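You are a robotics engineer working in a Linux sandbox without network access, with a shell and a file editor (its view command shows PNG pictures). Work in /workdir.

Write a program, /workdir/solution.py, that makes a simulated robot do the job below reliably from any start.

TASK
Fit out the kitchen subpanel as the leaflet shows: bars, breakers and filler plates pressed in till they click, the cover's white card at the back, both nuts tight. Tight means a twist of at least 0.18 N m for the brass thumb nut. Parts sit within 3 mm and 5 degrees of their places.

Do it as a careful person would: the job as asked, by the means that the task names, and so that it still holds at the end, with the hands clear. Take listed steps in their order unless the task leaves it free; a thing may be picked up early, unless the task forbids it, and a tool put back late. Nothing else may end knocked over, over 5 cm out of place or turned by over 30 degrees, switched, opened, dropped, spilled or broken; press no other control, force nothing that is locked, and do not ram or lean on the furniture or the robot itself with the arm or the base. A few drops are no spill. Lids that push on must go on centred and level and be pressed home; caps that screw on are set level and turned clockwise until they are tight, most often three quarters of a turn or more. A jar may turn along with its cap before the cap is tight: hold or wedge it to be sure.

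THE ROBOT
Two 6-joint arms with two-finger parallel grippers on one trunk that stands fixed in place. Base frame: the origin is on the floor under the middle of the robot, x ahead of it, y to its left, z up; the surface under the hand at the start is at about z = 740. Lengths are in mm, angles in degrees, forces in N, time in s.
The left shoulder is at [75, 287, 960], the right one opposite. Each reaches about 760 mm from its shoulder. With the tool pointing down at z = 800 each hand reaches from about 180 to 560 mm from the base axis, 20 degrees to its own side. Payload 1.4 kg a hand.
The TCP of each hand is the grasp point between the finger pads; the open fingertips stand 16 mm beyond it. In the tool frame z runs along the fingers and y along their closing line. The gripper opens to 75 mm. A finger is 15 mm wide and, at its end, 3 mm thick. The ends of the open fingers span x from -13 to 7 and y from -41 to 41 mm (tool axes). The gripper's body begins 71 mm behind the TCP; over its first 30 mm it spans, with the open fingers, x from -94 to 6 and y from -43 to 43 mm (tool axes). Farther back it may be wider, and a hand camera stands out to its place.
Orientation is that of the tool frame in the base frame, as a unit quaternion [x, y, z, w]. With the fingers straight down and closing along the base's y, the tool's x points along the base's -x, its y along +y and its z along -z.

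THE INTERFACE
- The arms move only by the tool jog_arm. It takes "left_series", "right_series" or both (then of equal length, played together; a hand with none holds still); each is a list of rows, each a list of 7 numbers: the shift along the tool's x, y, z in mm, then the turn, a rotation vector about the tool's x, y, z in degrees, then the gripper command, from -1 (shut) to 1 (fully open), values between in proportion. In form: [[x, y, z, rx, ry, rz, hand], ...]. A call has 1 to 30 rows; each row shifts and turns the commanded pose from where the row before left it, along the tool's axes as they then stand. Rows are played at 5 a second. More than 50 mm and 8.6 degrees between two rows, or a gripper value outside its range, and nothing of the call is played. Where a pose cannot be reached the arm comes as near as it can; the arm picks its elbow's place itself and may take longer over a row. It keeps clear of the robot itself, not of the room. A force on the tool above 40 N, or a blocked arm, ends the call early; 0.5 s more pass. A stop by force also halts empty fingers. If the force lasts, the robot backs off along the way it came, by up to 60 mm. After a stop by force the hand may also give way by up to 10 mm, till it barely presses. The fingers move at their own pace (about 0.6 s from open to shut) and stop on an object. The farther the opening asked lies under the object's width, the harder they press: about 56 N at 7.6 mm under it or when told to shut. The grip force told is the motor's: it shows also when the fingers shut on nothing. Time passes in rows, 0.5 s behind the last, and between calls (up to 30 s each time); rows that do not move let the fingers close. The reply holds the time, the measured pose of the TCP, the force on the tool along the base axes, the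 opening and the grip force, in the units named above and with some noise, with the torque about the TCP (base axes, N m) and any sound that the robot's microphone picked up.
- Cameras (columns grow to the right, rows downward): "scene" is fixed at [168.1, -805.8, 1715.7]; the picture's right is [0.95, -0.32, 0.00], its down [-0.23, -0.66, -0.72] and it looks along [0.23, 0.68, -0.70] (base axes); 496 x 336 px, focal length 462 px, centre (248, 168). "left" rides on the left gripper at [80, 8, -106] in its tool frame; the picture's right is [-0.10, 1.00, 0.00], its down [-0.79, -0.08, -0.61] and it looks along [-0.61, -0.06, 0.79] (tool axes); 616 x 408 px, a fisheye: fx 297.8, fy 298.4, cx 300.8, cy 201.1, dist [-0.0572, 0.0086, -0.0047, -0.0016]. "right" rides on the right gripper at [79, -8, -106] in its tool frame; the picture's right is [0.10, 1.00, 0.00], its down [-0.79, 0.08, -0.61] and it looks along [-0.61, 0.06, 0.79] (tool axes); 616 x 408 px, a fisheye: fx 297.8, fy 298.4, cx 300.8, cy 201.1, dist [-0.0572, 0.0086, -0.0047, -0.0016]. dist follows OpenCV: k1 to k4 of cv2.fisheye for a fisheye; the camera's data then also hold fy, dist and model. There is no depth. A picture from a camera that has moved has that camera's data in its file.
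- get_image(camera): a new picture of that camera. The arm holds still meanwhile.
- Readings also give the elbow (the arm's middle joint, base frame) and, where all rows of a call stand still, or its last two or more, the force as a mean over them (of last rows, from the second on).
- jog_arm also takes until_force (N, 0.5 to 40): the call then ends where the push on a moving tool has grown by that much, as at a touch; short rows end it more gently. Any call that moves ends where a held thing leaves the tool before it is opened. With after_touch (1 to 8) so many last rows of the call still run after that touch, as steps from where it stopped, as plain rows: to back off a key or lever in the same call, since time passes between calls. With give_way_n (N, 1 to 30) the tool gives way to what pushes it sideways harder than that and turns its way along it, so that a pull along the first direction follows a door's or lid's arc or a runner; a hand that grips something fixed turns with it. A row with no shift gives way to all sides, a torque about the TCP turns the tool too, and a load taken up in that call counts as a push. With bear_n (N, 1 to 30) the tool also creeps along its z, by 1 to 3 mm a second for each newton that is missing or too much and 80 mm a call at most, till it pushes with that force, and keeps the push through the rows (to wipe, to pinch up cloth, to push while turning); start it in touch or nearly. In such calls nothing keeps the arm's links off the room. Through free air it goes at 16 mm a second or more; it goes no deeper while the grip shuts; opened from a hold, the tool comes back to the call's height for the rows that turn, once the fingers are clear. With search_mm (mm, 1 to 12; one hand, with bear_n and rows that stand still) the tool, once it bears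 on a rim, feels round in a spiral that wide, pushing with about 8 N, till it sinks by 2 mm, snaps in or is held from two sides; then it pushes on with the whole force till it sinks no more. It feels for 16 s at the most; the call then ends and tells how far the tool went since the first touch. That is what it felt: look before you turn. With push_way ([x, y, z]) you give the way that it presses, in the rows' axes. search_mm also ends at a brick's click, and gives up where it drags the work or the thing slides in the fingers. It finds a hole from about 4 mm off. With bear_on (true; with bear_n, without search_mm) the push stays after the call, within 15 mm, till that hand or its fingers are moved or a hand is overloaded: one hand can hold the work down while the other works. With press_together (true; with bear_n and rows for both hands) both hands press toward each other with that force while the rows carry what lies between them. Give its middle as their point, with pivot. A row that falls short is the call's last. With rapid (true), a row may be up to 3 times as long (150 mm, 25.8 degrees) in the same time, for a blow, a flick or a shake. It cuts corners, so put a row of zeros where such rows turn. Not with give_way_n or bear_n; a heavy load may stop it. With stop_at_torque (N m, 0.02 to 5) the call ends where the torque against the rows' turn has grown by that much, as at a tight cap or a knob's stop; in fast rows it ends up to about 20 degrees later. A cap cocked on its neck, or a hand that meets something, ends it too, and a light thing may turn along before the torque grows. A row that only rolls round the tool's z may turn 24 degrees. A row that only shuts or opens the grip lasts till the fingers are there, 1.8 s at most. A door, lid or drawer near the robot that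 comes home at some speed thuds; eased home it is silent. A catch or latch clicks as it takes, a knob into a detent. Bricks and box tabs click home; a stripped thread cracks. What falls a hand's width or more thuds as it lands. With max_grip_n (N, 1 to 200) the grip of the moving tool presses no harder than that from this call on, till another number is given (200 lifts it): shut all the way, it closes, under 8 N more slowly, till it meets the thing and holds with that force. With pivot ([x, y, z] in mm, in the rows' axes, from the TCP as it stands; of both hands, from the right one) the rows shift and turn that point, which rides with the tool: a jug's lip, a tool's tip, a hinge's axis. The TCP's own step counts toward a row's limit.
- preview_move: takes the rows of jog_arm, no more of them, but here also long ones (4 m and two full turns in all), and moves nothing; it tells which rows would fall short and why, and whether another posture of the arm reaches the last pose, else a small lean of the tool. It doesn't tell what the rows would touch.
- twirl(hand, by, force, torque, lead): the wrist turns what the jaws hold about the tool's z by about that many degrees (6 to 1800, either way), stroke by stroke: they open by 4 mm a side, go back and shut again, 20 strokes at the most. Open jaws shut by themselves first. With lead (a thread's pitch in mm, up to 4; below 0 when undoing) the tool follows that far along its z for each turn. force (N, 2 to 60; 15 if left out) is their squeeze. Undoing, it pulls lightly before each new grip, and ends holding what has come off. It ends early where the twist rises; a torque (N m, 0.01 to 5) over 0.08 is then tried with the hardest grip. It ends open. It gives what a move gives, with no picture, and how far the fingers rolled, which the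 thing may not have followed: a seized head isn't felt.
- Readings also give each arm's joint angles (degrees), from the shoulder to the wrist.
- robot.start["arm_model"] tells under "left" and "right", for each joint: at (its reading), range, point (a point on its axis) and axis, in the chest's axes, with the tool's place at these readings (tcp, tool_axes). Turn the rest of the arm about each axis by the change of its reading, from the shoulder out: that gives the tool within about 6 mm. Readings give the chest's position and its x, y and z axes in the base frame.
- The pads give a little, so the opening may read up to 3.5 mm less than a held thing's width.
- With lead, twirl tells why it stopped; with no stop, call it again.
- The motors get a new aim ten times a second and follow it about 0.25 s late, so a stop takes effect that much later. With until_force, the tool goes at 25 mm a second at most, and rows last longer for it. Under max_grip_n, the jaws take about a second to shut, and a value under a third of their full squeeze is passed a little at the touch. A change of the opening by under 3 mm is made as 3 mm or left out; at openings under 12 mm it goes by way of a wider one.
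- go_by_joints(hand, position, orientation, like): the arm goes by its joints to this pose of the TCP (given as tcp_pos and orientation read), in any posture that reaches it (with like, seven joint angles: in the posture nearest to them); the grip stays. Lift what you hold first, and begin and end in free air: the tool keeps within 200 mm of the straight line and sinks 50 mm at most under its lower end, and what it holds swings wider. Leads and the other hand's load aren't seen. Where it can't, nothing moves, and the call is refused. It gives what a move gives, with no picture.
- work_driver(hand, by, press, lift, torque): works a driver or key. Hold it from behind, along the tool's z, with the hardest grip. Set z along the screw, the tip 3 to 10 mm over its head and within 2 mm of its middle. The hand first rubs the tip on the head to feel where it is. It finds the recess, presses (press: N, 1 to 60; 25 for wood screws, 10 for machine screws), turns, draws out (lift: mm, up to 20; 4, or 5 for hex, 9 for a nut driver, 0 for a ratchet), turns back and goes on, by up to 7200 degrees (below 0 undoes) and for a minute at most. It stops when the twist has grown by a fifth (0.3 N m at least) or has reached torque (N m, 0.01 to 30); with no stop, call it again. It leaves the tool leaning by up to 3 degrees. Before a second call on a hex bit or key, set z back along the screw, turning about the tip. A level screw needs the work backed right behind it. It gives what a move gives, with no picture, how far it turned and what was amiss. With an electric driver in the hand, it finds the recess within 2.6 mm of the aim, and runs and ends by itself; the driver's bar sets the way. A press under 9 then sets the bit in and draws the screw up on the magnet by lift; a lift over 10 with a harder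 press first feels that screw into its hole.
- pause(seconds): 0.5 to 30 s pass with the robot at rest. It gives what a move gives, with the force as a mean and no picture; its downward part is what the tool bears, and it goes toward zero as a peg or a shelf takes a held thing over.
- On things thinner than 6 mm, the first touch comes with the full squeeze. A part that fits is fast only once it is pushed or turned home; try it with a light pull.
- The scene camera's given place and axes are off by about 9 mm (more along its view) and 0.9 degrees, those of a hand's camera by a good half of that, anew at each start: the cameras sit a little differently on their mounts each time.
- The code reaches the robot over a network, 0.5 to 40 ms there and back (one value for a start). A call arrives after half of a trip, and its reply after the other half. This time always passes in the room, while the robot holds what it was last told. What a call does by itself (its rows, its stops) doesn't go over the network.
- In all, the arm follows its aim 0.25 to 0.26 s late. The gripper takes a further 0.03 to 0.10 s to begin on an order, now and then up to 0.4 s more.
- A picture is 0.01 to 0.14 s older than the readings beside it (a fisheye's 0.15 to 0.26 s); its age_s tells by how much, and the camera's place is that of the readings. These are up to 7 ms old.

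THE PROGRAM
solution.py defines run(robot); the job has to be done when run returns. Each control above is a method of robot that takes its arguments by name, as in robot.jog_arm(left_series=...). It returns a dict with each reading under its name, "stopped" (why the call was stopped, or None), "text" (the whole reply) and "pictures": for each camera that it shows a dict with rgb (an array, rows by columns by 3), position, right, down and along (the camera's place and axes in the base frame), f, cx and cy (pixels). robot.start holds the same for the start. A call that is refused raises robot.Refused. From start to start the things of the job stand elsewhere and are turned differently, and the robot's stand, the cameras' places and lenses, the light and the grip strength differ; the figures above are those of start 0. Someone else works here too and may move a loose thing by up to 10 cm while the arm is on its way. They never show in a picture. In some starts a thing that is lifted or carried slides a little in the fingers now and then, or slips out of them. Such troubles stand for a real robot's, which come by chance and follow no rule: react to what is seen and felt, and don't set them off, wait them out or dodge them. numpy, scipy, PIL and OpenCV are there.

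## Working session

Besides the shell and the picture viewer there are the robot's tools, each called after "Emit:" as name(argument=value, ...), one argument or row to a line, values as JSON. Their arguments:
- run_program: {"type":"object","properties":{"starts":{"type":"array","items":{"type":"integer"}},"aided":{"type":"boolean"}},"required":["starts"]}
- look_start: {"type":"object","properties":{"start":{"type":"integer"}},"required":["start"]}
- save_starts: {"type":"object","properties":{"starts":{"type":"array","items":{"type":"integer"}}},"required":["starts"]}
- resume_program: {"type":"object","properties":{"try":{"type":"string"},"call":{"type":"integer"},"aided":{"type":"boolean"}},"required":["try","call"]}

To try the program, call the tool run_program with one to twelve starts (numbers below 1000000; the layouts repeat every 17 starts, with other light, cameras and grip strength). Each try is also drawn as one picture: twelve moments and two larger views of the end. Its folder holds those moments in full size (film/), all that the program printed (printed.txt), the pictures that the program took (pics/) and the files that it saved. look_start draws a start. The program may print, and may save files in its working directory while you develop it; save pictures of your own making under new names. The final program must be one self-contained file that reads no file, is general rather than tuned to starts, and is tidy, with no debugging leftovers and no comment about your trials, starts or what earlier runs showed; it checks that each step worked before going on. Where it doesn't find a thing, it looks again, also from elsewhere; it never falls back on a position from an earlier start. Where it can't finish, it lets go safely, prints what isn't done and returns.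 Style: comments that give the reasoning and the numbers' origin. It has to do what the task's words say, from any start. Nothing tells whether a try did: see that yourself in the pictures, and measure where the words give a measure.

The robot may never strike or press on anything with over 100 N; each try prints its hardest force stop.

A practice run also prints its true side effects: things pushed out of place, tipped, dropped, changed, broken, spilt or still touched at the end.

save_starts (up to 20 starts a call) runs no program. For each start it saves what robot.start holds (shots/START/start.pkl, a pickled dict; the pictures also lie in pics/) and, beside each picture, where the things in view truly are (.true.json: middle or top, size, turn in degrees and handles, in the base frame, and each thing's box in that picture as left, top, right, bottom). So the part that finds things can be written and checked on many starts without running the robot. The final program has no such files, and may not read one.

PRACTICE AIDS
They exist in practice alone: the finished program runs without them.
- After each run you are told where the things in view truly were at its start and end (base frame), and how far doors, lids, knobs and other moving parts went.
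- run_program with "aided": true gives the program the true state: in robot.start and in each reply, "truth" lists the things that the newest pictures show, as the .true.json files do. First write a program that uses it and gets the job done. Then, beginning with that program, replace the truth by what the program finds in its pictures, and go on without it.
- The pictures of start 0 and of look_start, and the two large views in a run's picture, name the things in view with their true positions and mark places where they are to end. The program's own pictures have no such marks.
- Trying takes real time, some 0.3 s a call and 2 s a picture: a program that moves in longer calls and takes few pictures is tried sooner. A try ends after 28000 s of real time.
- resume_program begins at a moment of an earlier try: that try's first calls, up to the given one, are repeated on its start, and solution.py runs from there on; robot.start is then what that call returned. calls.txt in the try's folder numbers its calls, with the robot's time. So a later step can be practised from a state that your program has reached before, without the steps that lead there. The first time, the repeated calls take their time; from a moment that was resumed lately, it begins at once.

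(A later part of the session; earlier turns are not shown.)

```bash
cd /workdir; ls tools src v; sed -n 620,825p solution.py
```

```text
src:
10_geometry.py
20_shapes.py
30_models.py
40_vision.py
45_search.py
50_belief.py
60_arm.py
70_world.py
80_plan.py
85_handle.py
90_job.py

tools:
__pycache__
an.py
armfit.py
armfit2.py
ba.py
base.py
col0.py
col1.py
col2.py
crops.py
dev.py
dev0.py
dev_old.py
e1.py
ed.py
eng.py
finger.py
fit0.py
kin0.py
leaf.py
mk.sh
mkd.sh
mkx.sh
models.py
mont.py
pp.sh
rect.py
rp.py
rp6.py
sol.py
sv.py
t1.py
t10.py
t11.py
t12.py
t13.py
t14.py
t15.py
t16.py
t17.py
t18.py
t19.py
t2.py
t20.py
t21.py
t22.py
t23.py
t24.py
t25.py
t26.py
t27.py
t3.py
t30.py
t31.py
t32.py
t33.py
t4.py
t40.py
t41.py
t42.py
t43.py
t44.py
t45.py
t46.py
t47.py
t48.py
t49.py
t5.py
t50.py
t51.py
t52.py
t53.py
t54.py
t55.py
t56.py
t57.py
t57b.py
t58.py
t59.py
t6.py
t60.py
t61.py
t63.py
t64.py
t65.py
t66.py
t67.py
t68.py
t69.py
t7.py
t70.py
t71.py
t72.py
t73.py
t74.py
t75.py
t76.py
t77.py
t78.py
t79.py
t8.py
t80.py
t81.py
t82.py
t83.py
t9.py
trace.py
x1.py
x10.py
x11.py
x12.py
x2.py
x3.py
x4.py
x5.py
x6.py
x7.py
x8.py
x9.py

v:
DRAW
a.png
b.png
b104.png
b106.png
b117.png
b128.png
b62.png
b69.png
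b73.png
c.png
cal_022_start1.pkl
cal_022_start5.pkl
cams.pkl
col.pkl
d.txt
d0.png
d1.png
d1.txt
d10.png
d11.png
d12.png
d13.png
d14.png
d15.png
d16.png
d2.png
d2.txt
d3.png
d4.png
d5.png
d6.png
d7.png
d8.png
d9.png
det0.pkl
det1.pkl
det10.pkl
det11.pkl
det12.pkl
det13.pkl
det14.pkl
det15.pkl
det16.pkl
det2.pkl
det3.pkl
det4.pkl
det5.pkl
det6.pkl
det7.pkl
det8.pkl
det9.pkl
dim.json
finger.pkl
g.txt
looks.npy
m.png
n.txt
nutlooks.pkl
p1.txt
p2.txt
poses.pkl
prof
r1.txt
r2.txt
s1.txt
s2.txt
solution_run036.py


@functools.cache
class Dots:
    """About so many points on a shape's outside. Small patches of a colour tell the most, so they get more."""

    WAYS = carry(turn(Z, 137.5 * np.arange(200)) @ turn(Y, np.degrees(np.arccos(np.linspace(1, -1, 200)))), (0, 0, 1))

    def __init__(self, shape, count):
        materials, corners, normals = (np.array(column) for column in zip(*shape.faces))
        areas = np.linalg.norm(np.cross(corners[:, 1] - corners[:, 0], corners[:, 2] - corners[:, 0]), axis=1) / 2
        face = np.searchsorted(np.cumsum(areas) / areas.sum(), (np.arange(12000) + 0.5) / 12000)
        points = np.einsum("nk,nki->ni", np.random.default_rng(0).dirichlet((1, 1, 1), len(face)), corners[face])
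        outside = (shape.distance(points + 0.02 * normals[face]) > 0) & (materials[face] != ANY)
        points, normals, materials = points[outside], normals[face[outside]], materials[face[outside]]
        # Again and again take the one that is farthest from all taken; it stands for those nearest to it.
        density = np.bincount(materials)[materials, None] ** -0.2
        places = np.c_[points, normals * shape.radius / np.sqrt(count) * 3] * density
        places = np.float32(np.c_[places, 1000 * materials])
        kept, apart, nearest = [], np.full(len(places), np.inf), np.zeros(len(places), int)
        for number in range(count):
            kept.append(apart.argmax())
            squares = np.einsum("ni,ni->n", *[places - places[kept[-1]]] * 2)
            nearest[squares < apart], apart = number, np.minimum(apart, squares)
        share = np.bincount(nearest)
        middles = np.transpose([np.bincount(nearest, column) / share for column in points.T])
        middles -= normals[kept] * np.sum((middles - points[kept]) * normals[kept], 1, keepdims=True)
        self.points, self.normals, self.materials = np.float32(middles), np.float32(normals[kept]), materials[kept]
        self.areas, self.middle = np.float32(share * areas.sum() / len(face)), shape.middle
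        self.open = np.ones((len(self.WAYS), len(kept)), np.float32)  # for a camera 350 mm away in each of the ways
        for row, camera in zip(self.open, shape.middle + 350 * self.WAYS):
            front = np.sum((camera - self.points) * self.normals, 1) > 0
            rays = self.points[front] - camera
            row[front] = shape.cast(camera, unit(rays))[0] > np.linalg.norm(rays, axis=1) - 0.5

    def unhidden(self, cameras):
        """How far each dot is clear of the shape's other parts, for cameras at these places in its frame."""
        weights = np.maximum(np.float32(unit(cameras - self.middle) @ self.WAYS.T) - 0.965, 0)  # ways within 15 degrees
        used = weights.any(0)
        return cv2.gemm(weights[:, used] / weights.sum(1, keepdims=True), self.open[used], 1, None, 0)


class Evidence:
    """What a view shows of a kind of thing, beyond the bare wood and the bodies that are placed already."""

    POOR = -3.5  # all scores below this count alike: the pixel shows something else
    HOLE = carry(turn(Z, 60 * np.arange(6)), (1.6, 0, 0))  # points in a nut's hole, and on the face round it
    FACE = carry(turn(Z, 22.5 * np.arange(16)) @ shift(8 * [5.2, 7.2]), (0, 0, 0))

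    def __init__(self, view, bodies, kind):
        self.view, self.pose, self.kind = view, view.pose, kind
        rows, columns = view.clear.shape
        bodies = [Body(body.shape, inverse(self.pose) @ body.pose) for body in bodies] + view.fingers()
        depth, index, material, _ = cast(np.zeros(3), view.grid, bodies)
        material[(index < 0) | (material == PLY)] = WOOD
        depth, material = (np.float32(values).reshape(rows // 2, -1).repeat(2, 0).repeat(2, 1)
                           for values in (depth, material))
        self.depth, self.backdrop = view.clear * depth, np.full((rows, columns), self.POOR, np.float32)
        for stuff in (WOOD, PLY, *np.unique(material[::2, ::2]).astype(int)):
            near = cv2.dilate(np.uint8(material == (WOOD if stuff == PLY else stuff)), np.ones((3, 3), np.uint8)) > 0
            self.backdrop[near] = np.maximum(self.backdrop[near], view.scores[near, stuff])
        # Patches of its colour that are far larger than itself are floor or furniture.
        window = [int(4 * kind.shape.radius * view.focal[0] / max(self.pose[Z, 3] - TABLE, 100))] * 2
        uncovered = np.float32(self.depth > 150)
        for key in () if kind.large else kind.keys:
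            excess = np.maximum(view.scores[..., key] - self.backdrop, 0) * uncovered
            self.backdrop += np.minimum(excess, 1.5 * cv2.blur(excess, window) / (cv2.blur(uncovered, window) + 0.05))

    def gains(self, points, materials):
        """How much better these materials at these points (camera frame) fit than the backdrop; which of them show."""
        rows, columns = self.view.cells(self.view.project(points))
        shown = self.depth[rows, columns] > np.sqrt(np.einsum("...i,...i", points, points)) - 4
        scores = np.maximum(np.float32(self.view.scores[rows, columns, materials]), self.POOR)
        return shown * (scores - self.backdrop[rows, columns]), shown

    def worth(self, poses, dots):
        """For each pose of a shape, the gains summed over the pixels that it covers, and their number."""
        poses = np.float32(inverse(self.pose) @ poses)
        points = carry(poses, dots.points)
        cameras = inverse(poses)[:, :3, 3]
        facing = np.maximum(cameras @ dots.normals.T - np.sum(dots.points * dots.normals, 1), 0)
        pixels = facing * dots.areas * dots.unhidden(cameras) * self.view.focal[0] ** 2
        pixels /= np.einsum("kni,kni->kn", points, points) ** 1.5
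        gains, shown = self.gains(points, dots.materials)
        gain, seen = (gains * pixels).sum(1), (shown * pixels).sum(1)
        return np.array([gain + 3 * seen * self.hole(poses, cameras) if self.kind.round else gain, seen])

    def hole(self, poses, cameras):
        """A nut's outline hardly changes as it tips. What tells is its hole, a spot unlike the even face round it.

        Gives, for the end that each pose turns to the camera, by how much more the spot differs than the face does.
        """
        ends = NUT_HEIGHT * (cameras[:, Z] > NUT_HEIGHT / 2)
        points = np.float32(carry(poses @ shift(z=ends), np.vstack([self.HOLE, self.FACE])))
        light = np.log(cv2.remap(self.view.image, self.view.project(points), None, cv2.INTER_LINEAR).mean(-1) + 8)
        off = np.minimum(np.abs(light - np.median(light[:, 6:], 1, keepdims=True)), 0.4)
        facing = np.clip(np.abs(unit(cameras - np.outer(ends, (0, 0, 1)))[:, Z]) * 2 - 0.4, 0, 1)
        return (off[:, :6].mean(1) - off[:, 6:].mean(1)) * facing * self.gains(points, BRASS)[1].all(1)


def worth(evidence, poses, dots):
    return sum(piece.worth(poses, dots) for piece in evidence)


def in_work_area(points):
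    """Ahead of the robot's own table, and no farther from it than the leaflet stands."""
    return (points[..., X] > 170) & (points[..., X] < 900) & (np.abs(points[..., Y]) < 850)


def guesses(evidence, kind, key, floors, within=in_work_area, count=2000):
    """Poses at rest on one of these floors, within an area, that put a spot of a key colour on such a pixel."""
    random, dots = np.random.default_rng(0), Dots(kind.shape, 400)
    spots, normals = dots.points[dots.materials == key], dots.normals[dots.materials == key]
    cameras, rays = [], []
    for piece in evidence:
        score = piece.view.scores[..., key]
        rows, columns = np.nonzero((score > -1) & (score > piece.backdrop + 1) & (piece.depth > 0))
        rays.append(piece.view.rays(np.c_[columns, rows]) @ piece.pose[:3, :3].T)
        cameras.append(np.tile(piece.pose[:3, 3], (len(rows), 1)))
    cameras, rays = np.vstack(cameras), np.vstack(rays)
    usable = np.flatnonzero((rays[:, Z] < -0.2) & within(cameras + rays * (TABLE + 20 - cameras[:, Z:]) / rays[:, Z:]))
    if not len(usable):
        return np.zeros((0, 4, 4))
    pixel, spot, rest = (random.choice(among, 20 * count) for among in (usable, len(spots), len(kind.rests)))
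    cameras, rays, poses = cameras[pixel], rays[pixel], turn(Z, random.uniform(0, 360, 20 * count)) @ kind.rests[rest]
    spots, normals = (np.einsum("nij,nj->ni", poses[:, :3, :3], values[spot]) for values in (spots, normals))
    heights = spots[:, Z] + poses[:, Z, 3] + random.choice(floors, 20 * count)
    points = cameras + rays * ((heights - cameras[:, Z]) / rays[:, Z])[:, None]
    poses[:, :3, 3] = points - spots
    # The spot has to face the camera, and the other views should show its colour at that point too.
    agree = sum(piece.gains(carry(inverse(piece.pose), points), key)[0] for piece in evidence)
    agree = np.where((np.sum(normals * rays, 1) < 0) & within(points), agree, -np.inf)
    return poses[np.argsort(-agree * random.uniform(0.3, 1, len(agree)))[:count]]


def climb(evidence, shape, pose, cover, dots=400, trials=80, rounds=6):
    """The pose that explains the most, within about this covariance, by sampling ever closer round the best."""
    random, root = np.random.default_rng(0), np.linalg.cholesky(cover)
    centre, scatter = np.zeros(6), np.eye(6)
    for _ in range(rounds):
        steps = centre + random.standard_normal((trials, 6)) @ scatter.T
        gain, pixels = worth(evidence, pose @ nudge(steps @ root.T, shape.middle), Dots(shape, dots))
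        best = steps[np.argsort(0.004 * pixels.mean() * np.sum(steps**2, 1) - gain)[: trials // 7]] - centre
        # Scatter is taken round the old centre, so that it stays wide along the way that it is going.
        scatter = np.linalg.cholesky(0.8 * best.T @ best / len(best) + 0.2 * scatter @ scatter.T)
        centre = centre + best.mean(0)
    return pose @ nudge(root @ centre, shape.middle)


def ranked(evidence, kind, poses, dots):
    """The poses and their gains, the best first. The less a pose looks like lying still, the more it has to explain."""
    poses = np.array(poses)
    gains = worth(evidence, poses, Dots(kind.shape, dots))[0]
    gains -= np.abs(gains) * (kind.lean(poses) / 110) ** 2
    return poses[np.argsort(-gains)], -np.sort(-gains)


def unlike(kind, poses, most):
    """Indices of the first so many poses that differ clearly from all before them."""
    left, picked = np.arange(len(poses)), []
    while len(left) and len(picked) < most:
        picked.append(left[0])
        left = left[~kind.alike(poses[left], poses[left[0]])]
    return picked


def nearest_views(evidence, shape, pose, most=6):
    pixels = np.array([piece.worth(pose[None], Dots(shape, 120))[1, 0] for piece in evidence])
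    return [evidence[k] for k in np.argsort(-pixels)[: np.clip(np.count_nonzero(pixels), 1, most)]]


def resting(evidence, kind, pose):
    """About there, the two likeliest poses for each of the ways in which the thing can lie, with their gains."""
    shape, near, found = kind.shape, nearest_views(evidence, kind.shape, pose), []
    for rest in kind.rests:
        centred = shift(*-carry(rest, shape.middle)) @ rest
        poses = ranked(near, kind, shift(*carry(pose, shape.middle)) @ turn(Z, np.arange(0, 360, 20)) @ centred, 400)[0]
        for start in poses[unlike(kind, poses, 2)]:
            axes = np.kron(np.eye(2), start[:3, :3])
            found.append(climb(near, shape, start, axes.T @ spread(2, [0.5, 0.5, 12]) @ axes))
    return list(zip(*ranked(evidence, kind, found, 1200)))


def candidates(evidence, kind, poses):
    """Breed from these poses; gives the few that explain nearly the most, with their gains."""
    random, shape, root = np.random.default_rng(0), kind.shape, np.linalg.cholesky(kind.slack)
    poses = ranked(evidence, kind, poses, 120)[0]
    for scale in (1.2, 1.0, 0.8, 0.6):
        parents = poses[unlike(kind, poses, 16)]
        poses = parents[:, None] @ nudge(random.standard_normal((len(parents), 24, 6)) @ root.T * scale, shape.middle)
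        # A box looks much the same after a quarter or half turn, so the best is tried in all such ways.
        poses = ranked(evidence, kind, [*parents, *poses.reshape(-1, 4, 4), *parents[0] @ kind.turns], 120)[0]
    poses, gains = ranked(evidence, kind, poses[unlike(kind, poses, 8)], 400)
    poses = [climb(nearest_views(evidence, shape, pose), shape, pose, kind.slack / 2)
             for pose in poses[gains >= gains[0] - abs(gains[0]) / 3][:5]]
    best = ranked(evidence, kind, poses, 1200)[0][0]
    poses, gains = ranked(evidence, kind, [*poses, *best @ kind.turns], 1200)
    options = [(poses[k], gains[k]) for k in unlike(kind, poses, 5) if gains[k] >= gains[0] - abs(gains[0]) / 7]
    return options + (resting(evidence, kind, poses[0]) if kind.round else [])


# ---------------------------------------------------------------------------------------------
# What is known: one Kalman filter over the arms' errors and the poses of all things
# ---------------------------------------------------------------------------------------------
```

```bash
cd /workdir; cat tools/rp.py; cat tools/dev.py; cat tools/mk.sh tools/mkd.sh tools/mkx.sh; ls runs/035_start119 | head -20; ls runs/035_start119/pics | head; cat runs/036_start1704/pics/820_left.json
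```

```text
# replay helpers: rp(run, call) -> world before that look, with a robot that returns that picture
import glob,pickle,os,sys,json
os.system('/workdir/tools/mk.sh');exec(open('/workdir/tools/sol.py').read());exec(open('/workdir/tools/dev.py').read())
_t=open('/workdir/tools/trace.py').read();exec(_t[:_t.index('W=[None]')])
log=print
def pic(run,n):
    calls=[int(l.split()[0]) for l in open('/workdir/runs/%s/calls.txt'%run) if 'get_image' in l]
    f=sorted([f for f in glob.glob('/workdir/runs/%s/pics/*.json'%run) if '/000_' not in f],key=lambda f:int(f.split('/')[-1].split('_')[0]))[calls.index(n)];p=json.load(open(f));p['rgb']=cv2.imread(f[:-4]+'png')[...,::-1].copy()
    return f.split('_')[-1][:-5],p
class Fake:
    def __init__(s,run): s.run,s.n=run,0
    def get_image(s,camera): 
        side,p=pic(s.run,s.k);return {'pictures':{side:p}}
def rp(run,n,ck=None):
    r=Fake(run);f=glob.glob('/workdir/runs/%s/ck_%04d_%s*.pkl'%(run,ck or n-1,'' if ck else 'look'))[0];w=restore(f,r);r.k=n
    return w,w.arms[pic(run,n)[0]]
def show(fits): return ' '.join('%s:%d/%d'%(th.name[:3],100*q.match,q.size) for th,q in fits.items() if q.size>10)
import sys,os,pickle,time,traceback,resource
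sys.path.insert(0,'/workdir/tools')
np.set_printoptions(precision=1,suppress=True,linewidth=190)
TN={'subpanel enclosure':'enclosure','subpanel cover':'cover','breaker carrier':'carrier','black double breaker':'black breaker','white neutral bar':'neutral bar','green ground bar':'ground bar','white filler plate':'filler','brass thumb nut':'nut'}
def tname(n): return TN.get(n,n.replace(' single',''))
_log=None
def log(*a):
    global _log
    if _log is None: _log=open('log.txt','a')
    print(*a,file=_log,flush=True)
def draw(w,view,z=2,things=None,fits=None):
    im=cv2.resize(view.image[...,::-1],None,fx=z,fy=z,interpolation=cv2.INTER_CUBIC)
    im=(255*(np.clip(im,0,255)/255.)**.8).astype(np.uint8);cam=inverse(view.pose)
    B={t:Body(t.shape,cam@t.pose) for t in w.found()}
    for t in things or w.found():
        e=Edges(view,B[t],[b for o,b in B.items() if o is not t]+view.fingers(),3000)
        for x,y in np.rint((e.pixels+.5)*z-.5).astype(int): im[y:y+(z+1)//2,x:x+(z+1)//2]=(255,0,255)
    return im
def s6(T,about=(0,0,0)):
    d=step_of(T,np.array(about,float));d[3:]*=57.3;return d
def tl(T): return np.degrees(np.arccos(np.clip(-T[2,2],-1,1)))
#!/bin/bash
# concatenates the source modules into tools/sol.py
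cat /workdir/src/[0-9]*.py > /workdir/tools/sol.py
#!/bin/bash
# solution.py = modules + dev tracing (+ extra files)
/workdir/tools/mk.sh; cat /workdir/tools/sol.py /workdir/tools/dev.py /workdir/tools/trace.py "$@" > /workdir/solution.py; python3 -c "exec(open('/workdir/solution.py').read())"
#!/bin/bash
/workdir/tools/mk.sh; cat /workdir/tools/sol.py /workdir/tools/dev.py "$@" > /workdir/solution.py
calls.txt
ck_0032_look.pkl
ck_0034_look.pkl
ck_0039_look.pkl
ck_0042_look.pkl
ck_0044_look.pkl
ck_0053_look.pkl
ck_0054_lost.pkl
ck_0055_look.pkl
ck_0057_look.pkl
ck_0059_look.pkl
ck_0062_look.pkl
ck_0064_look.pkl
ck_0070_look.pkl
ck_0072_look.pkl
ck_0074_look.pkl
ck_0076_look.pkl
ck_0083_look.pkl
ck_0084_lost.pkl
ck_0085_look.pkl
000_left.json
000_left.png
000_right.json
000_right.png
000_scene.json
000_scene.png
004_left.json
004_left.png
006_left.json
006_left.png
{"position": [270.1, -96.0, 946.0], "right": [-0.4212, 0.9062, -0.0363], "down": [0.4737, 0.254, 0.8432], "along": [0.7734, 0.338, -0.5363], "f": 297.8, "cx": 300.8, "cy": 201.1, "fy": 298.4, "dist": [-0.0572, 0.0086, -0.0047, -0.0016], "model": "fisheye", "age_s": 0.242}
```

```bash
cd /workdir; sed -n 262,320p solution.py; sed -n 386,476p solution.py; sed -n 879,972p solution.py; sed -n 1067,1082p solution.py
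```

```text
# ---------------------------------------------------------------------------------------------
# The kit's parts, measured in hand-camera pictures. Each frame has z up from the foot; in the
# enclosure and the cover x runs from slot 1 to slot 10 and y points to the back (the bus side).
# ---------------------------------------------------------------------------------------------

SLOT_PITCH = 19.0
STUD = np.array([112.0, 80.0])  # one stud stands here, the other opposite
RIM = 55.5  # height of the enclosure's wall
BOARD = 9.0  # thickness of the carrier's board
NUT_WIDTH, NUT_HEIGHT = 25.2, 16.7
BREAKER_TOP, FILLER_TOP = 57.6, 15.0  # heights of their faces; a breaker's handle stands above it


def enclosure_solids():
    solids = [box(GREY, 135, 105, (0, 2)), box(BLACK, 98.3, 39.5, (1, 8.5)), box(COPPER, 94.5, (16, 34.5), (3, 9.3))]
    for k in (-1, 1):
        solids += [
            box(GREY, 135, (103 * k, 105 * k), (0, RIM)),
            box(GREY, (133 * k, 135 * k), 105, (0, RIM)),
            box(ANY, 135.02, (104.9 * k, 105.02 * k), (0.02, RIM - 0.02)),  # outside, the walls mirror the bench
            box(ANY, (134.9 * k, 135.02 * k), 105.02, (0.02, RIM - 0.02)),
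            box(GREY, (100 * k, 134 * k), (68.5 * k, 104 * k), (RIM - 3, RIM)),
            box(BLACK, 98.5, (39.7 * k, 43.3 * k), (1, 14.5)),
            rod(GREEN, 40 * k, -66, 1.8, (1, 9.7)),
            rod(WHITE, 56 * k, 66, 1.8, (1, 9.7)),
            rod(STEEL, *(STUD * k), 3, (RIM - 1, 71)),
        ]
    stabs = (np.arange(10) - 4.5) * SLOT_PITCH
    return solids + [box(COPPER, (x - 0.8, x + 0.8), (18.4, 32), (4, 17.7)) for x in stabs]


def cover_solids():
    sheet = (0, 2.5)
    solids = [box(WHITE, 95.2, (34.2, 83), (1, 2.6)), box(YELLOW, (-10, 70), (-87, -53), (1, 2.6))]
    for k in (-1, 1):
        solids += [
            box(GREY, 139, (22 * k, 109 * k), sheet),
            box(GREY, (95.3 * k, 139 * k), 109, sheet),
            rod(BLACK, 120 * k, 0, 8.6, (1, 23), 16),
            rod(BLACK, 120 * k, 0, 10.6, (22, 26), 16),
            rod(ANY, *(STUD * k), 4, (-0.05, 2.55), 12),  # a hole, drawn as a patch of unknown colour
        ]
    return solids


def breaker_solids(colour, poles):
    half = poles * SLOT_PITCH / 2 - 0.7
    solids = [
        box(BLACK, half, 38, (0, 43.8)),
        box(colour, half + 0.05, 20.9, (43, BREAKER_TOP)),
        box(colour, half - 3.2, (3.3, 10.7), (57, 67)),
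    ]
    for x in (np.arange(poles) - (poles - 1) / 2) * SLOT_PITCH:
        solids += [rod(BRASS, x, -29.2, 3.7, (43, 44.8)), box(BRASS, (x - 3.8, x + 3.8), (-38.1, -37), (25, 36.6))]
    return solids


def bar_solids(colour, metal, hole):

# ---------------------------------------------------------------------------------------------
# Pictures
# ---------------------------------------------------------------------------------------------

# A colour is told by ln(red / green), ln(blue / green) and ln(brightness), less the bench top's,
# which takes out the camera's tint and exposure. These are the materials' means, measured so.
COLOURS = np.array([
    [0, 0, 0], [0, 0, -0.05], [-0.04, 0.06, 0.05], [-0.05, 0.17, -1.1], [-0.11, 0.23, -0.28], [-0.09, 0.19, 0.17],
    [-0.06, 0.16, -0.25], [0.4, -0.15, -0.65], [0.12, -0.38, -0.38], [0.75, 0.12, -0.72], [-0.55, -0.23, -0.76],
    [-0.4, 0.66, -0.55], [0.06, -0.9, -0.38],
])
IN_SHADE = np.array([{WHITE: GREY, GREY: BLACK, STEEL: BLACK}.get(stuff, stuff) for stuff in range(len(COLOURS))])
BENCH_COLOUR = np.array([0.13, -0.24, 5.0])  # its usual value, where the estimate starts
GRIPPER_OUTLINE = np.array([(110, 285), (500, 285), (500, 350), (450, 408), (160, 408), (110, 350)])  # in pixels


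def colour_features(image):
    logs = np.log(image + 8)
    return np.dstack([logs[..., 0] - logs[..., 1], logs[..., 2] - logs[..., 1], logs.mean(-1)])


def material_scores(features):
    """Per pixel and material, the log likelihood less that of the likeliest material."""
    scores = np.zeros(features.shape[:2] + (len(COLOURS),), np.float32)
    warm = np.array([0.035, -0.05, -0.2])  # shade is lit by the wood, so it is darker and warmer
    for material in range(WOOD, len(COLOURS)):
        pale = np.append(COLOURS[material, :2] - COLOURS[GREY, :2], 0) * 0.2  # gloss and print wash a colour out
        cover = np.diag([0.03, 0.03, 0.3]) ** 2 + np.outer(warm, warm) + np.outer(pale, pale)
        whiten = np.linalg.inv(np.linalg.cholesky(cover))
        off = cv2.transform(features, np.c_[whiten, -whiten @ COLOURS[material]].astype(np.float32))
        squares = cv2.transform(off * off, np.ones((1, 3), np.float32))
        scores[..., material] = np.log(np.linalg.det(whiten)) - 5 * np.log1p(squares / 7)  # Student's t
    scores[..., 1:] -= scores[..., 1:].max(-1, keepdims=True)
    mirrored = scores[..., [WHITE, WOOD, PLY]].max(-1) - 0.25  # steel glints, or mirrors what it stands on
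    scores[..., STEEL] = np.maximum(scores[..., STEEL], mirrored)
    return np.maximum(scores, -6).astype(np.float16)


class View:
    """One picture of a hand camera, with what the arm read when it was taken."""

    def __init__(self, picture, arm):
        self.arm, self.opening = arm, arm.opening
        axes = Rotation.from_matrix(np.array([picture["right"], picture["down"], picture["along"]]).T).as_matrix()
        self.read = make_pose(axes, picture["position"]) @ inverse(arm.given_mount)
        self.angles = joint_angles(arm.base, self.read)
        self.focal, self.centre = np.float32([[picture["f"], picture["fy"]], [picture["cx"], picture["cy"]]])
        self.lens = np.float32([*picture["dist"][::-1], 1])
        self.image = cv2.GaussianBlur(picture["rgb"].astype(np.float32), (0, 0), 0.6)
        rows, columns = np.indices(self.image.shape[:2])
        clear = (np.hypot(columns - self.centre[0], rows - self.centre[1]) < 290).astype(np.uint8)  # the image circle
        cv2.fillPoly(clear, [GRIPPER_OUTLINE.astype(np.int32)], 0)
        self.clear = cv2.erode(clear, np.ones((7, 7), np.uint8), borderValue=0) > 0
        features = colour_features(self.image)
        arm.learn_bench_colour(features[self.clear][::7])
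        self.scores = material_scores(features - arm.bench_colour.astype(np.float32))

    @property
    def pose(self):
        return self.arm.true_pose(self.read) @ self.arm.mount

    def grid(self):
        """Rays through every other pixel."""
        rows, columns = self.clear.shape
        return np.float32(self.rays(np.mgrid[0.5:columns:2, 0.5:rows:2].T.reshape(-1, 2)))

    def fingers(self):
        """The fingers in the camera's frame."""
        return [Body(shape, inverse(self.arm.mount) @ pose) for shape, pose in finger_poses(self.opening)]

    def project(self, points):
        """Pixels of points in the camera's frame (OpenCV's fisheye model)."""
        radius = np.hypot(points[..., 0], points[..., 1]) + 1e-9
        angle = np.minimum(np.arctan2(radius, points[..., 2]), 1.3)
        scale = angle * np.polyval(self.lens, angle**2) / radius
        return self.centre + self.focal * points[..., :2] * scale[..., None]

    def rays(self, pixels):
        flat = (pixels - self.centre) / self.focal
        angle = radius = np.linalg.norm(flat, axis=-1, keepdims=True) + 1e-9
        for _ in range(6):
            angle = np.minimum(radius / np.polyval(self.lens, angle**2), 1.3)
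        return np.concatenate([flat / radius * np.sin(angle), np.cos(angle)], -1)

    def cells(self, pixels):
        """Row and column indices of pixels, kept inside the picture."""
        cells = np.clip(np.rint(pixels).astype(int), 0, np.array(self.clear.shape[::-1]) - 1)
        return cells[..., 1], cells[..., 0]

class Thing:
    """A thing of the job. It rests in the room, or rides on a parent: an arm or another thing."""

    def __init__(self, belief, name, kind):
        self.belief, self.name, self.kind, self.shape = belief, name, kind, kind.shape
        self.parent, self.local = None, None  # no pose until it is found
        self.as_gripped = None  # where it sat in the hand at the first look
        belief.join(self, np.eye(6))

    @property
    def pose(self):
        return self.local if self.parent is None else self.parent.pose @ self.local

    @property
    def root(self):
        return self.parent.root if isinstance(self.parent, Thing) else self

    @property
    def middle(self):
        return carry(self.pose, self.shape.middle)

    def correct(self, step):
        if self.local is not None:
            self.local = self.local @ nudge(step, self.shape.middle)

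    def twist_map(self, about):
        return twist_map(self.pose @ shift(*self.shape.middle), about)

    def twist_rows(self, about):
        """How the errors move the thing, as a step round a base point."""
        rows = self.belief.rows(self, self.twist_map(about))
        return rows if self.parent is None else rows + self.parent.twist_rows(about)

    def rows_from(self, other):
        """How the errors move the thing, in its own frame, as seen from an arm or another thing."""
        middle = self.middle
        rows = self.twist_rows(middle) - (0 if other is None else other.twist_rows(middle))
        return np.linalg.solve(self.twist_map(middle), rows)

    def doubt_in(self, frame, cover):
        """A covariance of steps in the axes of any frame, as one of the thing's own errors."""
        rows = np.linalg.solve(self.twist_map(frame[:3, 3]), twist_map(frame, frame[:3, 3]))
        return rows @ cover @ rows.T

    def sliding(self, mm):
        """The covariance of a slide by about so much: between the pads if a hand holds it, else over the ground."""
        degrees = np.degrees(mm / self.shape.radius)
        if self.root.parent is None:
            return self.doubt_in(shift(*self.middle), spread([mm, mm, mm / 10], [degrees / 10, degrees / 10, degrees]))
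        if self.kind.large:  # its weight also tips it across the pads
            return self.doubt_in(self.parent.pose, spread(mm, 2 * mm))
        return self.doubt_in(self.parent.pose @ shift(z=10), spread([mm, 0.4, mm], [0.7, 1.3 * mm, 0.7]))

    def put(self, local, parent, cover):
        """Start anew from this pose."""
        self.local, self.parent = local, parent
        self.belief.redefine(self, self.belief.rows(self, np.zeros((6, 6))), cover)

    def hand_over(self, parent, noise):
        """From now on it rides on another parent (None: it rests)."""
        self.belief.redefine(self, self.rows_from(parent), noise)
        self.local = self.pose if parent is None else inverse(parent.pose) @ self.pose
        self.parent = parent

    def nearest_rest(self):
        """Of its poses at rest on the ground, the one that has it most nearly the same way up."""
        return self.kind.all_rests[(self.kind.all_rests[:, Z, :3] @ self.pose[Z, :3]).round(3).argmax()]

    def lay(self, rest, floor):
        """It is known to lie flat on a floor of that height, the same way up as in this pose."""
        rows, up = self.twist_rows(self.middle), self.pose[:3, :3] @ rest[Z, :3]
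        drop = self.middle[Z] - floor - carry(rest, self.shape.middle)[Z]
        self.belief.measure(rows[2:5], [-drop, up[Y], -up[X]], [0.2, 0.004, 0.004])


# ---------------------------------------------------------------------------------------------
# The arms
# ---------------------------------------------------------------------------------------------

# The motors' readings miss the true joint angles by an offset, by play in the gears and by sag under
# gravity; the arm's base and the hand are a little off too. The sizes of these errors come from
# fitting this model to camera poses seen in pictures, which it then gives to 1 mm and 0.2 degrees.
OFFSETS, LOOSE, SAG, BASE, HAND = (slice(6 * k, 6 * k + 6) for k in range(5))
PLAY = np.array([0.08, 0.07, 0.12, 0.15, 0.15, 0.15])  # degrees
ARM_DOUBT = np.r_[[0.8, 1.0, 1.0, 2.5, 2.0, 3.5], PLAY, [0, 0.05, 0.15, 0.4, 0.4, 0],
                  [9, 6, 7], np.radians([0.4, 1.0, 0]), [0.7, 0.7, 0.7], np.radians([0.3, 0.3, 0])]
USUAL_SAG = (0, 0, 0.1, 0.6, 0.6, 0)  # degrees for each N m
LINK_MASSES = (0.0, 1.2, 1.0, 0.35, 0.35, 0.7)  # kg, rough: they only scale the sag
LINK_MIDDLES = ((0, 0, 0), (0, 0, 132), (122, 0, 30), (0, 0, 0), (0, 0, 0), (-4, 0, -56))
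STIFFNESS = np.array([80, 80, 80, 10, 10, 10])  # of the joints, N m to the radian, measured by pushing on the bench
FULL_GRIP, LIGHT_GRIP = 200, 20  # N; what slips from a hard grip is shot across the bench, so parts are carried lightly


class Setback(Exception):
    def learn_bench_colour(self, features):
        """The bench fills much of every picture: follow the commonest colour near the last estimate."""
        colour = self.bench_colour
        for _ in range(4):
            bench = features[(np.abs(features - colour) < (0.06, 0.06, 1.0)).all(1)]
            if len(bench) < 1500:
                return
            colour = np.append(np.median(bench[:, :2], 0), np.percentile(bench[:, 2], 60))
        self.pictures_taken += 1
        self.bench_colour += (colour - self.bench_colour) / min(self.pictures_taken, 8)

    def picture(self):
        return View(self.robot.get_image(camera=self.side)["pictures"][self.side], self)

    def find_mount(self, views):
        """The camera sits some 4 mm and 0.3 degrees off its given place; the fingers' outline tells how."""
```

```bash
cd /workdir; cat tools/trace.py; ls runs/035_*/ck_*look.pkl | wc -l; ls -la runs/035_start119 | sed -n 1,12p; cat tools/mk.sh >/dev/null; cat src/[0-9]*.py | cmp - solution.py && echo src_equals_solution
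```

```text
# ---- dev tracing, checkpoints
CAP=1800
class Counted:
    truth=None
    def __init__(s,robot): s.r,s.n,s.start,s.Refused,s.last,s.pics=robot,0,robot.start,robot.Refused,robot.start,0
    def __getattr__(s,k):
        if k.startswith('_') or k=='r': raise AttributeError(k)
        def call(**kw):
            if s.n>CAP: log('CAP');raise SystemExit
            s.n+=1;rep=getattr(s.r,k)(**kw)
            if rep.get('truth'): s.truth=rep['truth']
            if k!='get_image':
                s.last=rep;x=[l for l in rep['text'].split('\n') if 'heard' in l or 'short' in l or 'reach' in l]
                if x or rep['stopped']: log('      ! %d'%s.n,rep['stopped'] or '',' '.join(x)[:200])
            return rep
        return call
def _ids():
    d={id(k):('KINDS[%r]'%n) for n,k in KINDS.items()};d.update({id(k.shape):('KINDS[%r].shape'%n) for n,k in KINDS.items()});return d
class _P(pickle.Pickler):
    def persistent_id(s,o):
        if isinstance(o,Counted): return 'robot'
        if isinstance(o,View): return 'None'
        if id(o) in s.ids: return s.ids[id(o)]
        if isinstance(o,type) and globals().get(o.__name__) is o and o.__module__==__name__: return o.__name__
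def checkpoint(w,tag):
    with open('ck_%04d_%s.pkl'%(w.robot.n,tag.replace(' ','')),'wb') as f: p=_P(f);p.ids=_ids();p.dump(w)
def restore(path,robot):
    class U(pickle.Unpickler):
        def persistent_load(s,i): return robot if i=='robot' else eval(i)
    if robot: robot.n=int(path.split('ck_')[1].split('_')[0])
    return U(open(path,'rb')).load()
W=[None]
def stamp(): r=W[0].robot;return '[%d t%.0f c%.0f]'%(r.n,r.last['t'],time.process_time())
def wrap(cls,name,pre=None,post=None):
    f=getattr(cls,name)
    def g(s,*a,**k):
        x=pre(s,*a,**k) if pre else None
        r=f(s,*a,**k)
        if post: post(s,x,r,*a,**k)
        return r
    setattr(cls,name,g)
def force(a): return np.array(a.robot.last[a.side+'_ft_force'])
PLACE=[None]
def post_look(w,x,f,arm,*a):
    s=' '.join('%s:%d/%d'%(th.name[:3],100*q.match,q.size) for th,q in f.items() if q.size>15 and (q.match<.5 or th is arm.held or th is w.enclosure))
    h=''
    if arm.held: h='hand'+str(s6(x[1]@arm.held.local@shift(*arm.held.shape.middle)))
    if arm.held and PLACE[0] is not None: h+=' rel'+str(s6(inverse(w.enclosure.pose@PLACE[0])@arm.held.pose,arm.held.shape.middle))+' F'+str(force(arm).round())
    tr=w.robot.truth
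    if tr and arm.held and PLACE[0] is not None:
        tr=tr['things'] if isinstance(tr,dict) else tr
        e=[t for t in tr if tname(t['name'])=='enclosure'];c=[t for t in tr if tname(t['name'])==arm.held.name]
        if e and c:
            E=shift(*e[0]['centre'][:2],740)@turn(Z,e[0]['yaw']);c=min(c,key=lambda t:np.linalg.norm(t['centre']-arm.held.middle))
            h+=' TRUE'+str(carry(inverse(E),np.array(c['centre']))-carry(PLACE[0],arm.held.shape.middle))+' %s/%s'%((c['yaw']-e[0]['yaw']+90)%180-90,c['tilt'])
    log('    look %d'%w.robot.n,arm.side[0],'d%.1f/%.1f'%gap(x[0],arm.pose),s[:100],h)
    if DRAW: cv2.imwrite('o%04d.jpg'%w.robot.n,draw(w,w.view))
    else: cv2.imwrite('o%04d.jpg'%w.robot.n,w.view.image[...,::-1])
DRAW=os.path.exists('/workdir/v/DRAW')
wrap(World,'look',lambda w,arm,*a:(arm.pose,arm.held and inverse(arm.held.local@shift(*arm.held.shape.middle)),checkpoint(w,'look')),post_look)
def where(t): return '%s %s yaw%.0f tilt%.0f'%(t.name,t.middle.round(),heading(t.pose[:3,0]),180-tl(t.pose)) if t.local is not None else t.name+' ?'
wrap(World,'choose',None,lambda w,x,r,th,*a:log('   choose',r,where(th)))
wrap(World,'follow',None,lambda w,x,r,th:r and log('    follow',th.name))
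wrap(World,'reconsider',lambda w,th:th.pose,lambda w,x,r,th:(gap(x,th.pose)[0]>0.01 or th in w.lost) and log('    reconsider',th in w.lost,where(th),'by %.0f/%.0f'%gap(x,th.pose,th.shape.middle)))
wrap(Router,'first_hop',lambda r,*a:time.process_time(),lambda r,x,h,*a:log('  plan %.1fs'%(time.process_time()-x),where(r.thing),h and '%s fam%d tilt%.0f>%.0f skew%.0f %s'%(h.arm.side,h.family,tl(r.thing.pose@h.approach),tl(h.target@h.grasp),gap(h.grasp,h.approach)[1],'FINAL' if h.final else str(h.target[:3,3].round())+' up%.1f'%h.target[2,2])))
wrap(Handler,'take',lambda w,th,h,*a:log('  take',stamp()),lambda w,x,r,th,h,*a:log('  took',r,'w%.1f/%.1f'%(h.arm.opening,h.width),r and s6(th.local@h.grasp,(0,0,10))))
wrap(Handler,'descend',None,lambda w,x,r,arm,tool,*a:log('    down',s6(inverse(tool(0))@arm.pose),force(arm).round()))
wrap(Handler,'set_down',lambda w,a,s:(log('  set_down',stamp()),a.held)[1],lambda w,x,r,a,s:log('  lies',where(x),s6(inverse(s)@x.pose,x.shape.middle)))
wrap(Handler,'recover',lambda w:w.lost-w.sought and (log(' RECOVER',stamp(),[t.name for t in w.lost]),checkpoint(w,'lost')))
wrap(Handler,'survey',lambda w:log(' SURVEY',stamp()),lambda w,x,r:log(' surveyed',stamp(),[t.name for t in w.lost],[(a.errors[:6],np.degrees(a.errors[BASE][3:5])) for a in w.arms.values()]))
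wrap(Arm,'press',lambda a,f,*k:a.pose,lambda a,x,r,f,*k:log('    press',f,'moved',(a.pose-x)[:3,3],force(a).round(),a.clicked))
wrap(Arm,'doubt_more',lambda a:log('    RETAKE'))
wrap(Handler,'put_back',lambda w,a:a.held and log('  PUT BACK',stamp()))
_ins=Fitter.insert
def ins(w,arm,seat,place):
    log('  insert',stamp(),'tilt%.0f'%tl(w.enclosure.pose@place@inverse(arm.held.local)));checkpoint(w,'held');PLACE[0]=place
    try: return _ins(w,arm,seat,place)
    finally: PLACE[0]=None
Fitter.insert=ins
def _nm(s): return s.func.__name__.upper()+' '+getattr(s.args[0],'name','')
wrap(Handler,'persist',lambda w,s,p:'INSTALL' in _nm(s) and (log(_nm(s),stamp(),'%dMB'%(resource.getrusage(0).ru_maxrss/1024)),checkpoint(w,s.args[0].name)),lambda w,x,r,s,p:r or log('FAILED',_nm(s)))
wrap(Fitter,'draw_near',lambda w,*a:w.enclosure.pose,lambda w,x,r,*a:r or log('PULLED',stamp(),s6(w.enclosure.pose@inverse(x),x[:3,3])))
wrap(Fitter,'fetch',None,lambda w,x,r,th,f:r or log('FETCH',stamp(),where(th)))
wrap(Fitter,'longest_stroke',lambda w,n:checkpoint(w,'turn'),lambda w,x,r,n:log('  stroke',r[0].side,len(r[1]),'tilt%.0f z%.1f'%(tl(r[1][0]),r[1][0][2,3]-COVER_TOP)))
_fol=Arm.follow
def fol(a,poses,*x,**k):
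    r=_fol(a,poses,*x,**k)
    if 'stop_at_torque' in k:
        n=min(W[0].named('nut'),key=lambda t:np.linalg.norm(t.middle-a.pose[:3,3]))
        log('    turned',r,'h%.1f'%(n.local[2,3]-COVER_TOP),'left %.0f'%gap(a.pose,poses[-1])[1],'off',(a.pose-poses[-1])[:3,3],force(a).round(),'Tz%.2f'%a.robot.last[a.side+'_torque'][2],a.opening)
    return r
Arm.follow=fol
_si=Setback.__init__
def si(s,m): log(' SETBACK',stamp(),m);_si(s,m)
Setback.__init__=si
_run=run;_init=Fitter.__init__
def init(w,robot):
    if RESUME:
        old=restore(RESUME,robot);w.__dict__.update(old.__dict__)
    else: _init(w,robot)
    W[0]=w
Fitter.__init__=init
RESUME=None
def run(robot):
    try: _run(Counted(robot));log('END',stamp(),[(a.errors[:6],np.degrees(a.errors[BASE][3:5])) for a in W[0].arms.values()])
    except Exception: log(traceback.format_exc());raise
2626
total 120840
drwxr-xr-x   4 agent agent   20480 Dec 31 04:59 .
drwxr-xr-x 106 agent agent    4096 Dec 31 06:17 ..
-rw-r--r--   1 agent agent   19127 Jan  1  1970 calls.txt
-rw-r--r--   1 agent agent  217610 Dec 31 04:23 ck_0032_look.pkl
-rw-r--r--   1 agent agent  217617 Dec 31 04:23 ck_0034_look.pkl
-rw-r--r--   1 agent agent  217946 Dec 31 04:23 ck_0039_look.pkl
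-rw-r--r--   1 agent agent  217947 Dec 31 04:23 ck_0042_look.pkl
-rw-r--r--   1 agent agent  218105 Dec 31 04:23 ck_0044_look.pkl
-rw-r--r--   1 agent agent  218103 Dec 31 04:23 ck_0053_look.pkl
-rw-r--r--   1 agent agent  217948 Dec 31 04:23 ck_0054_lost.pkl
-rw-r--r--   1 agent agent  218110 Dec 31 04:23 ck_0055_look.pkl
src_equals_solution
```

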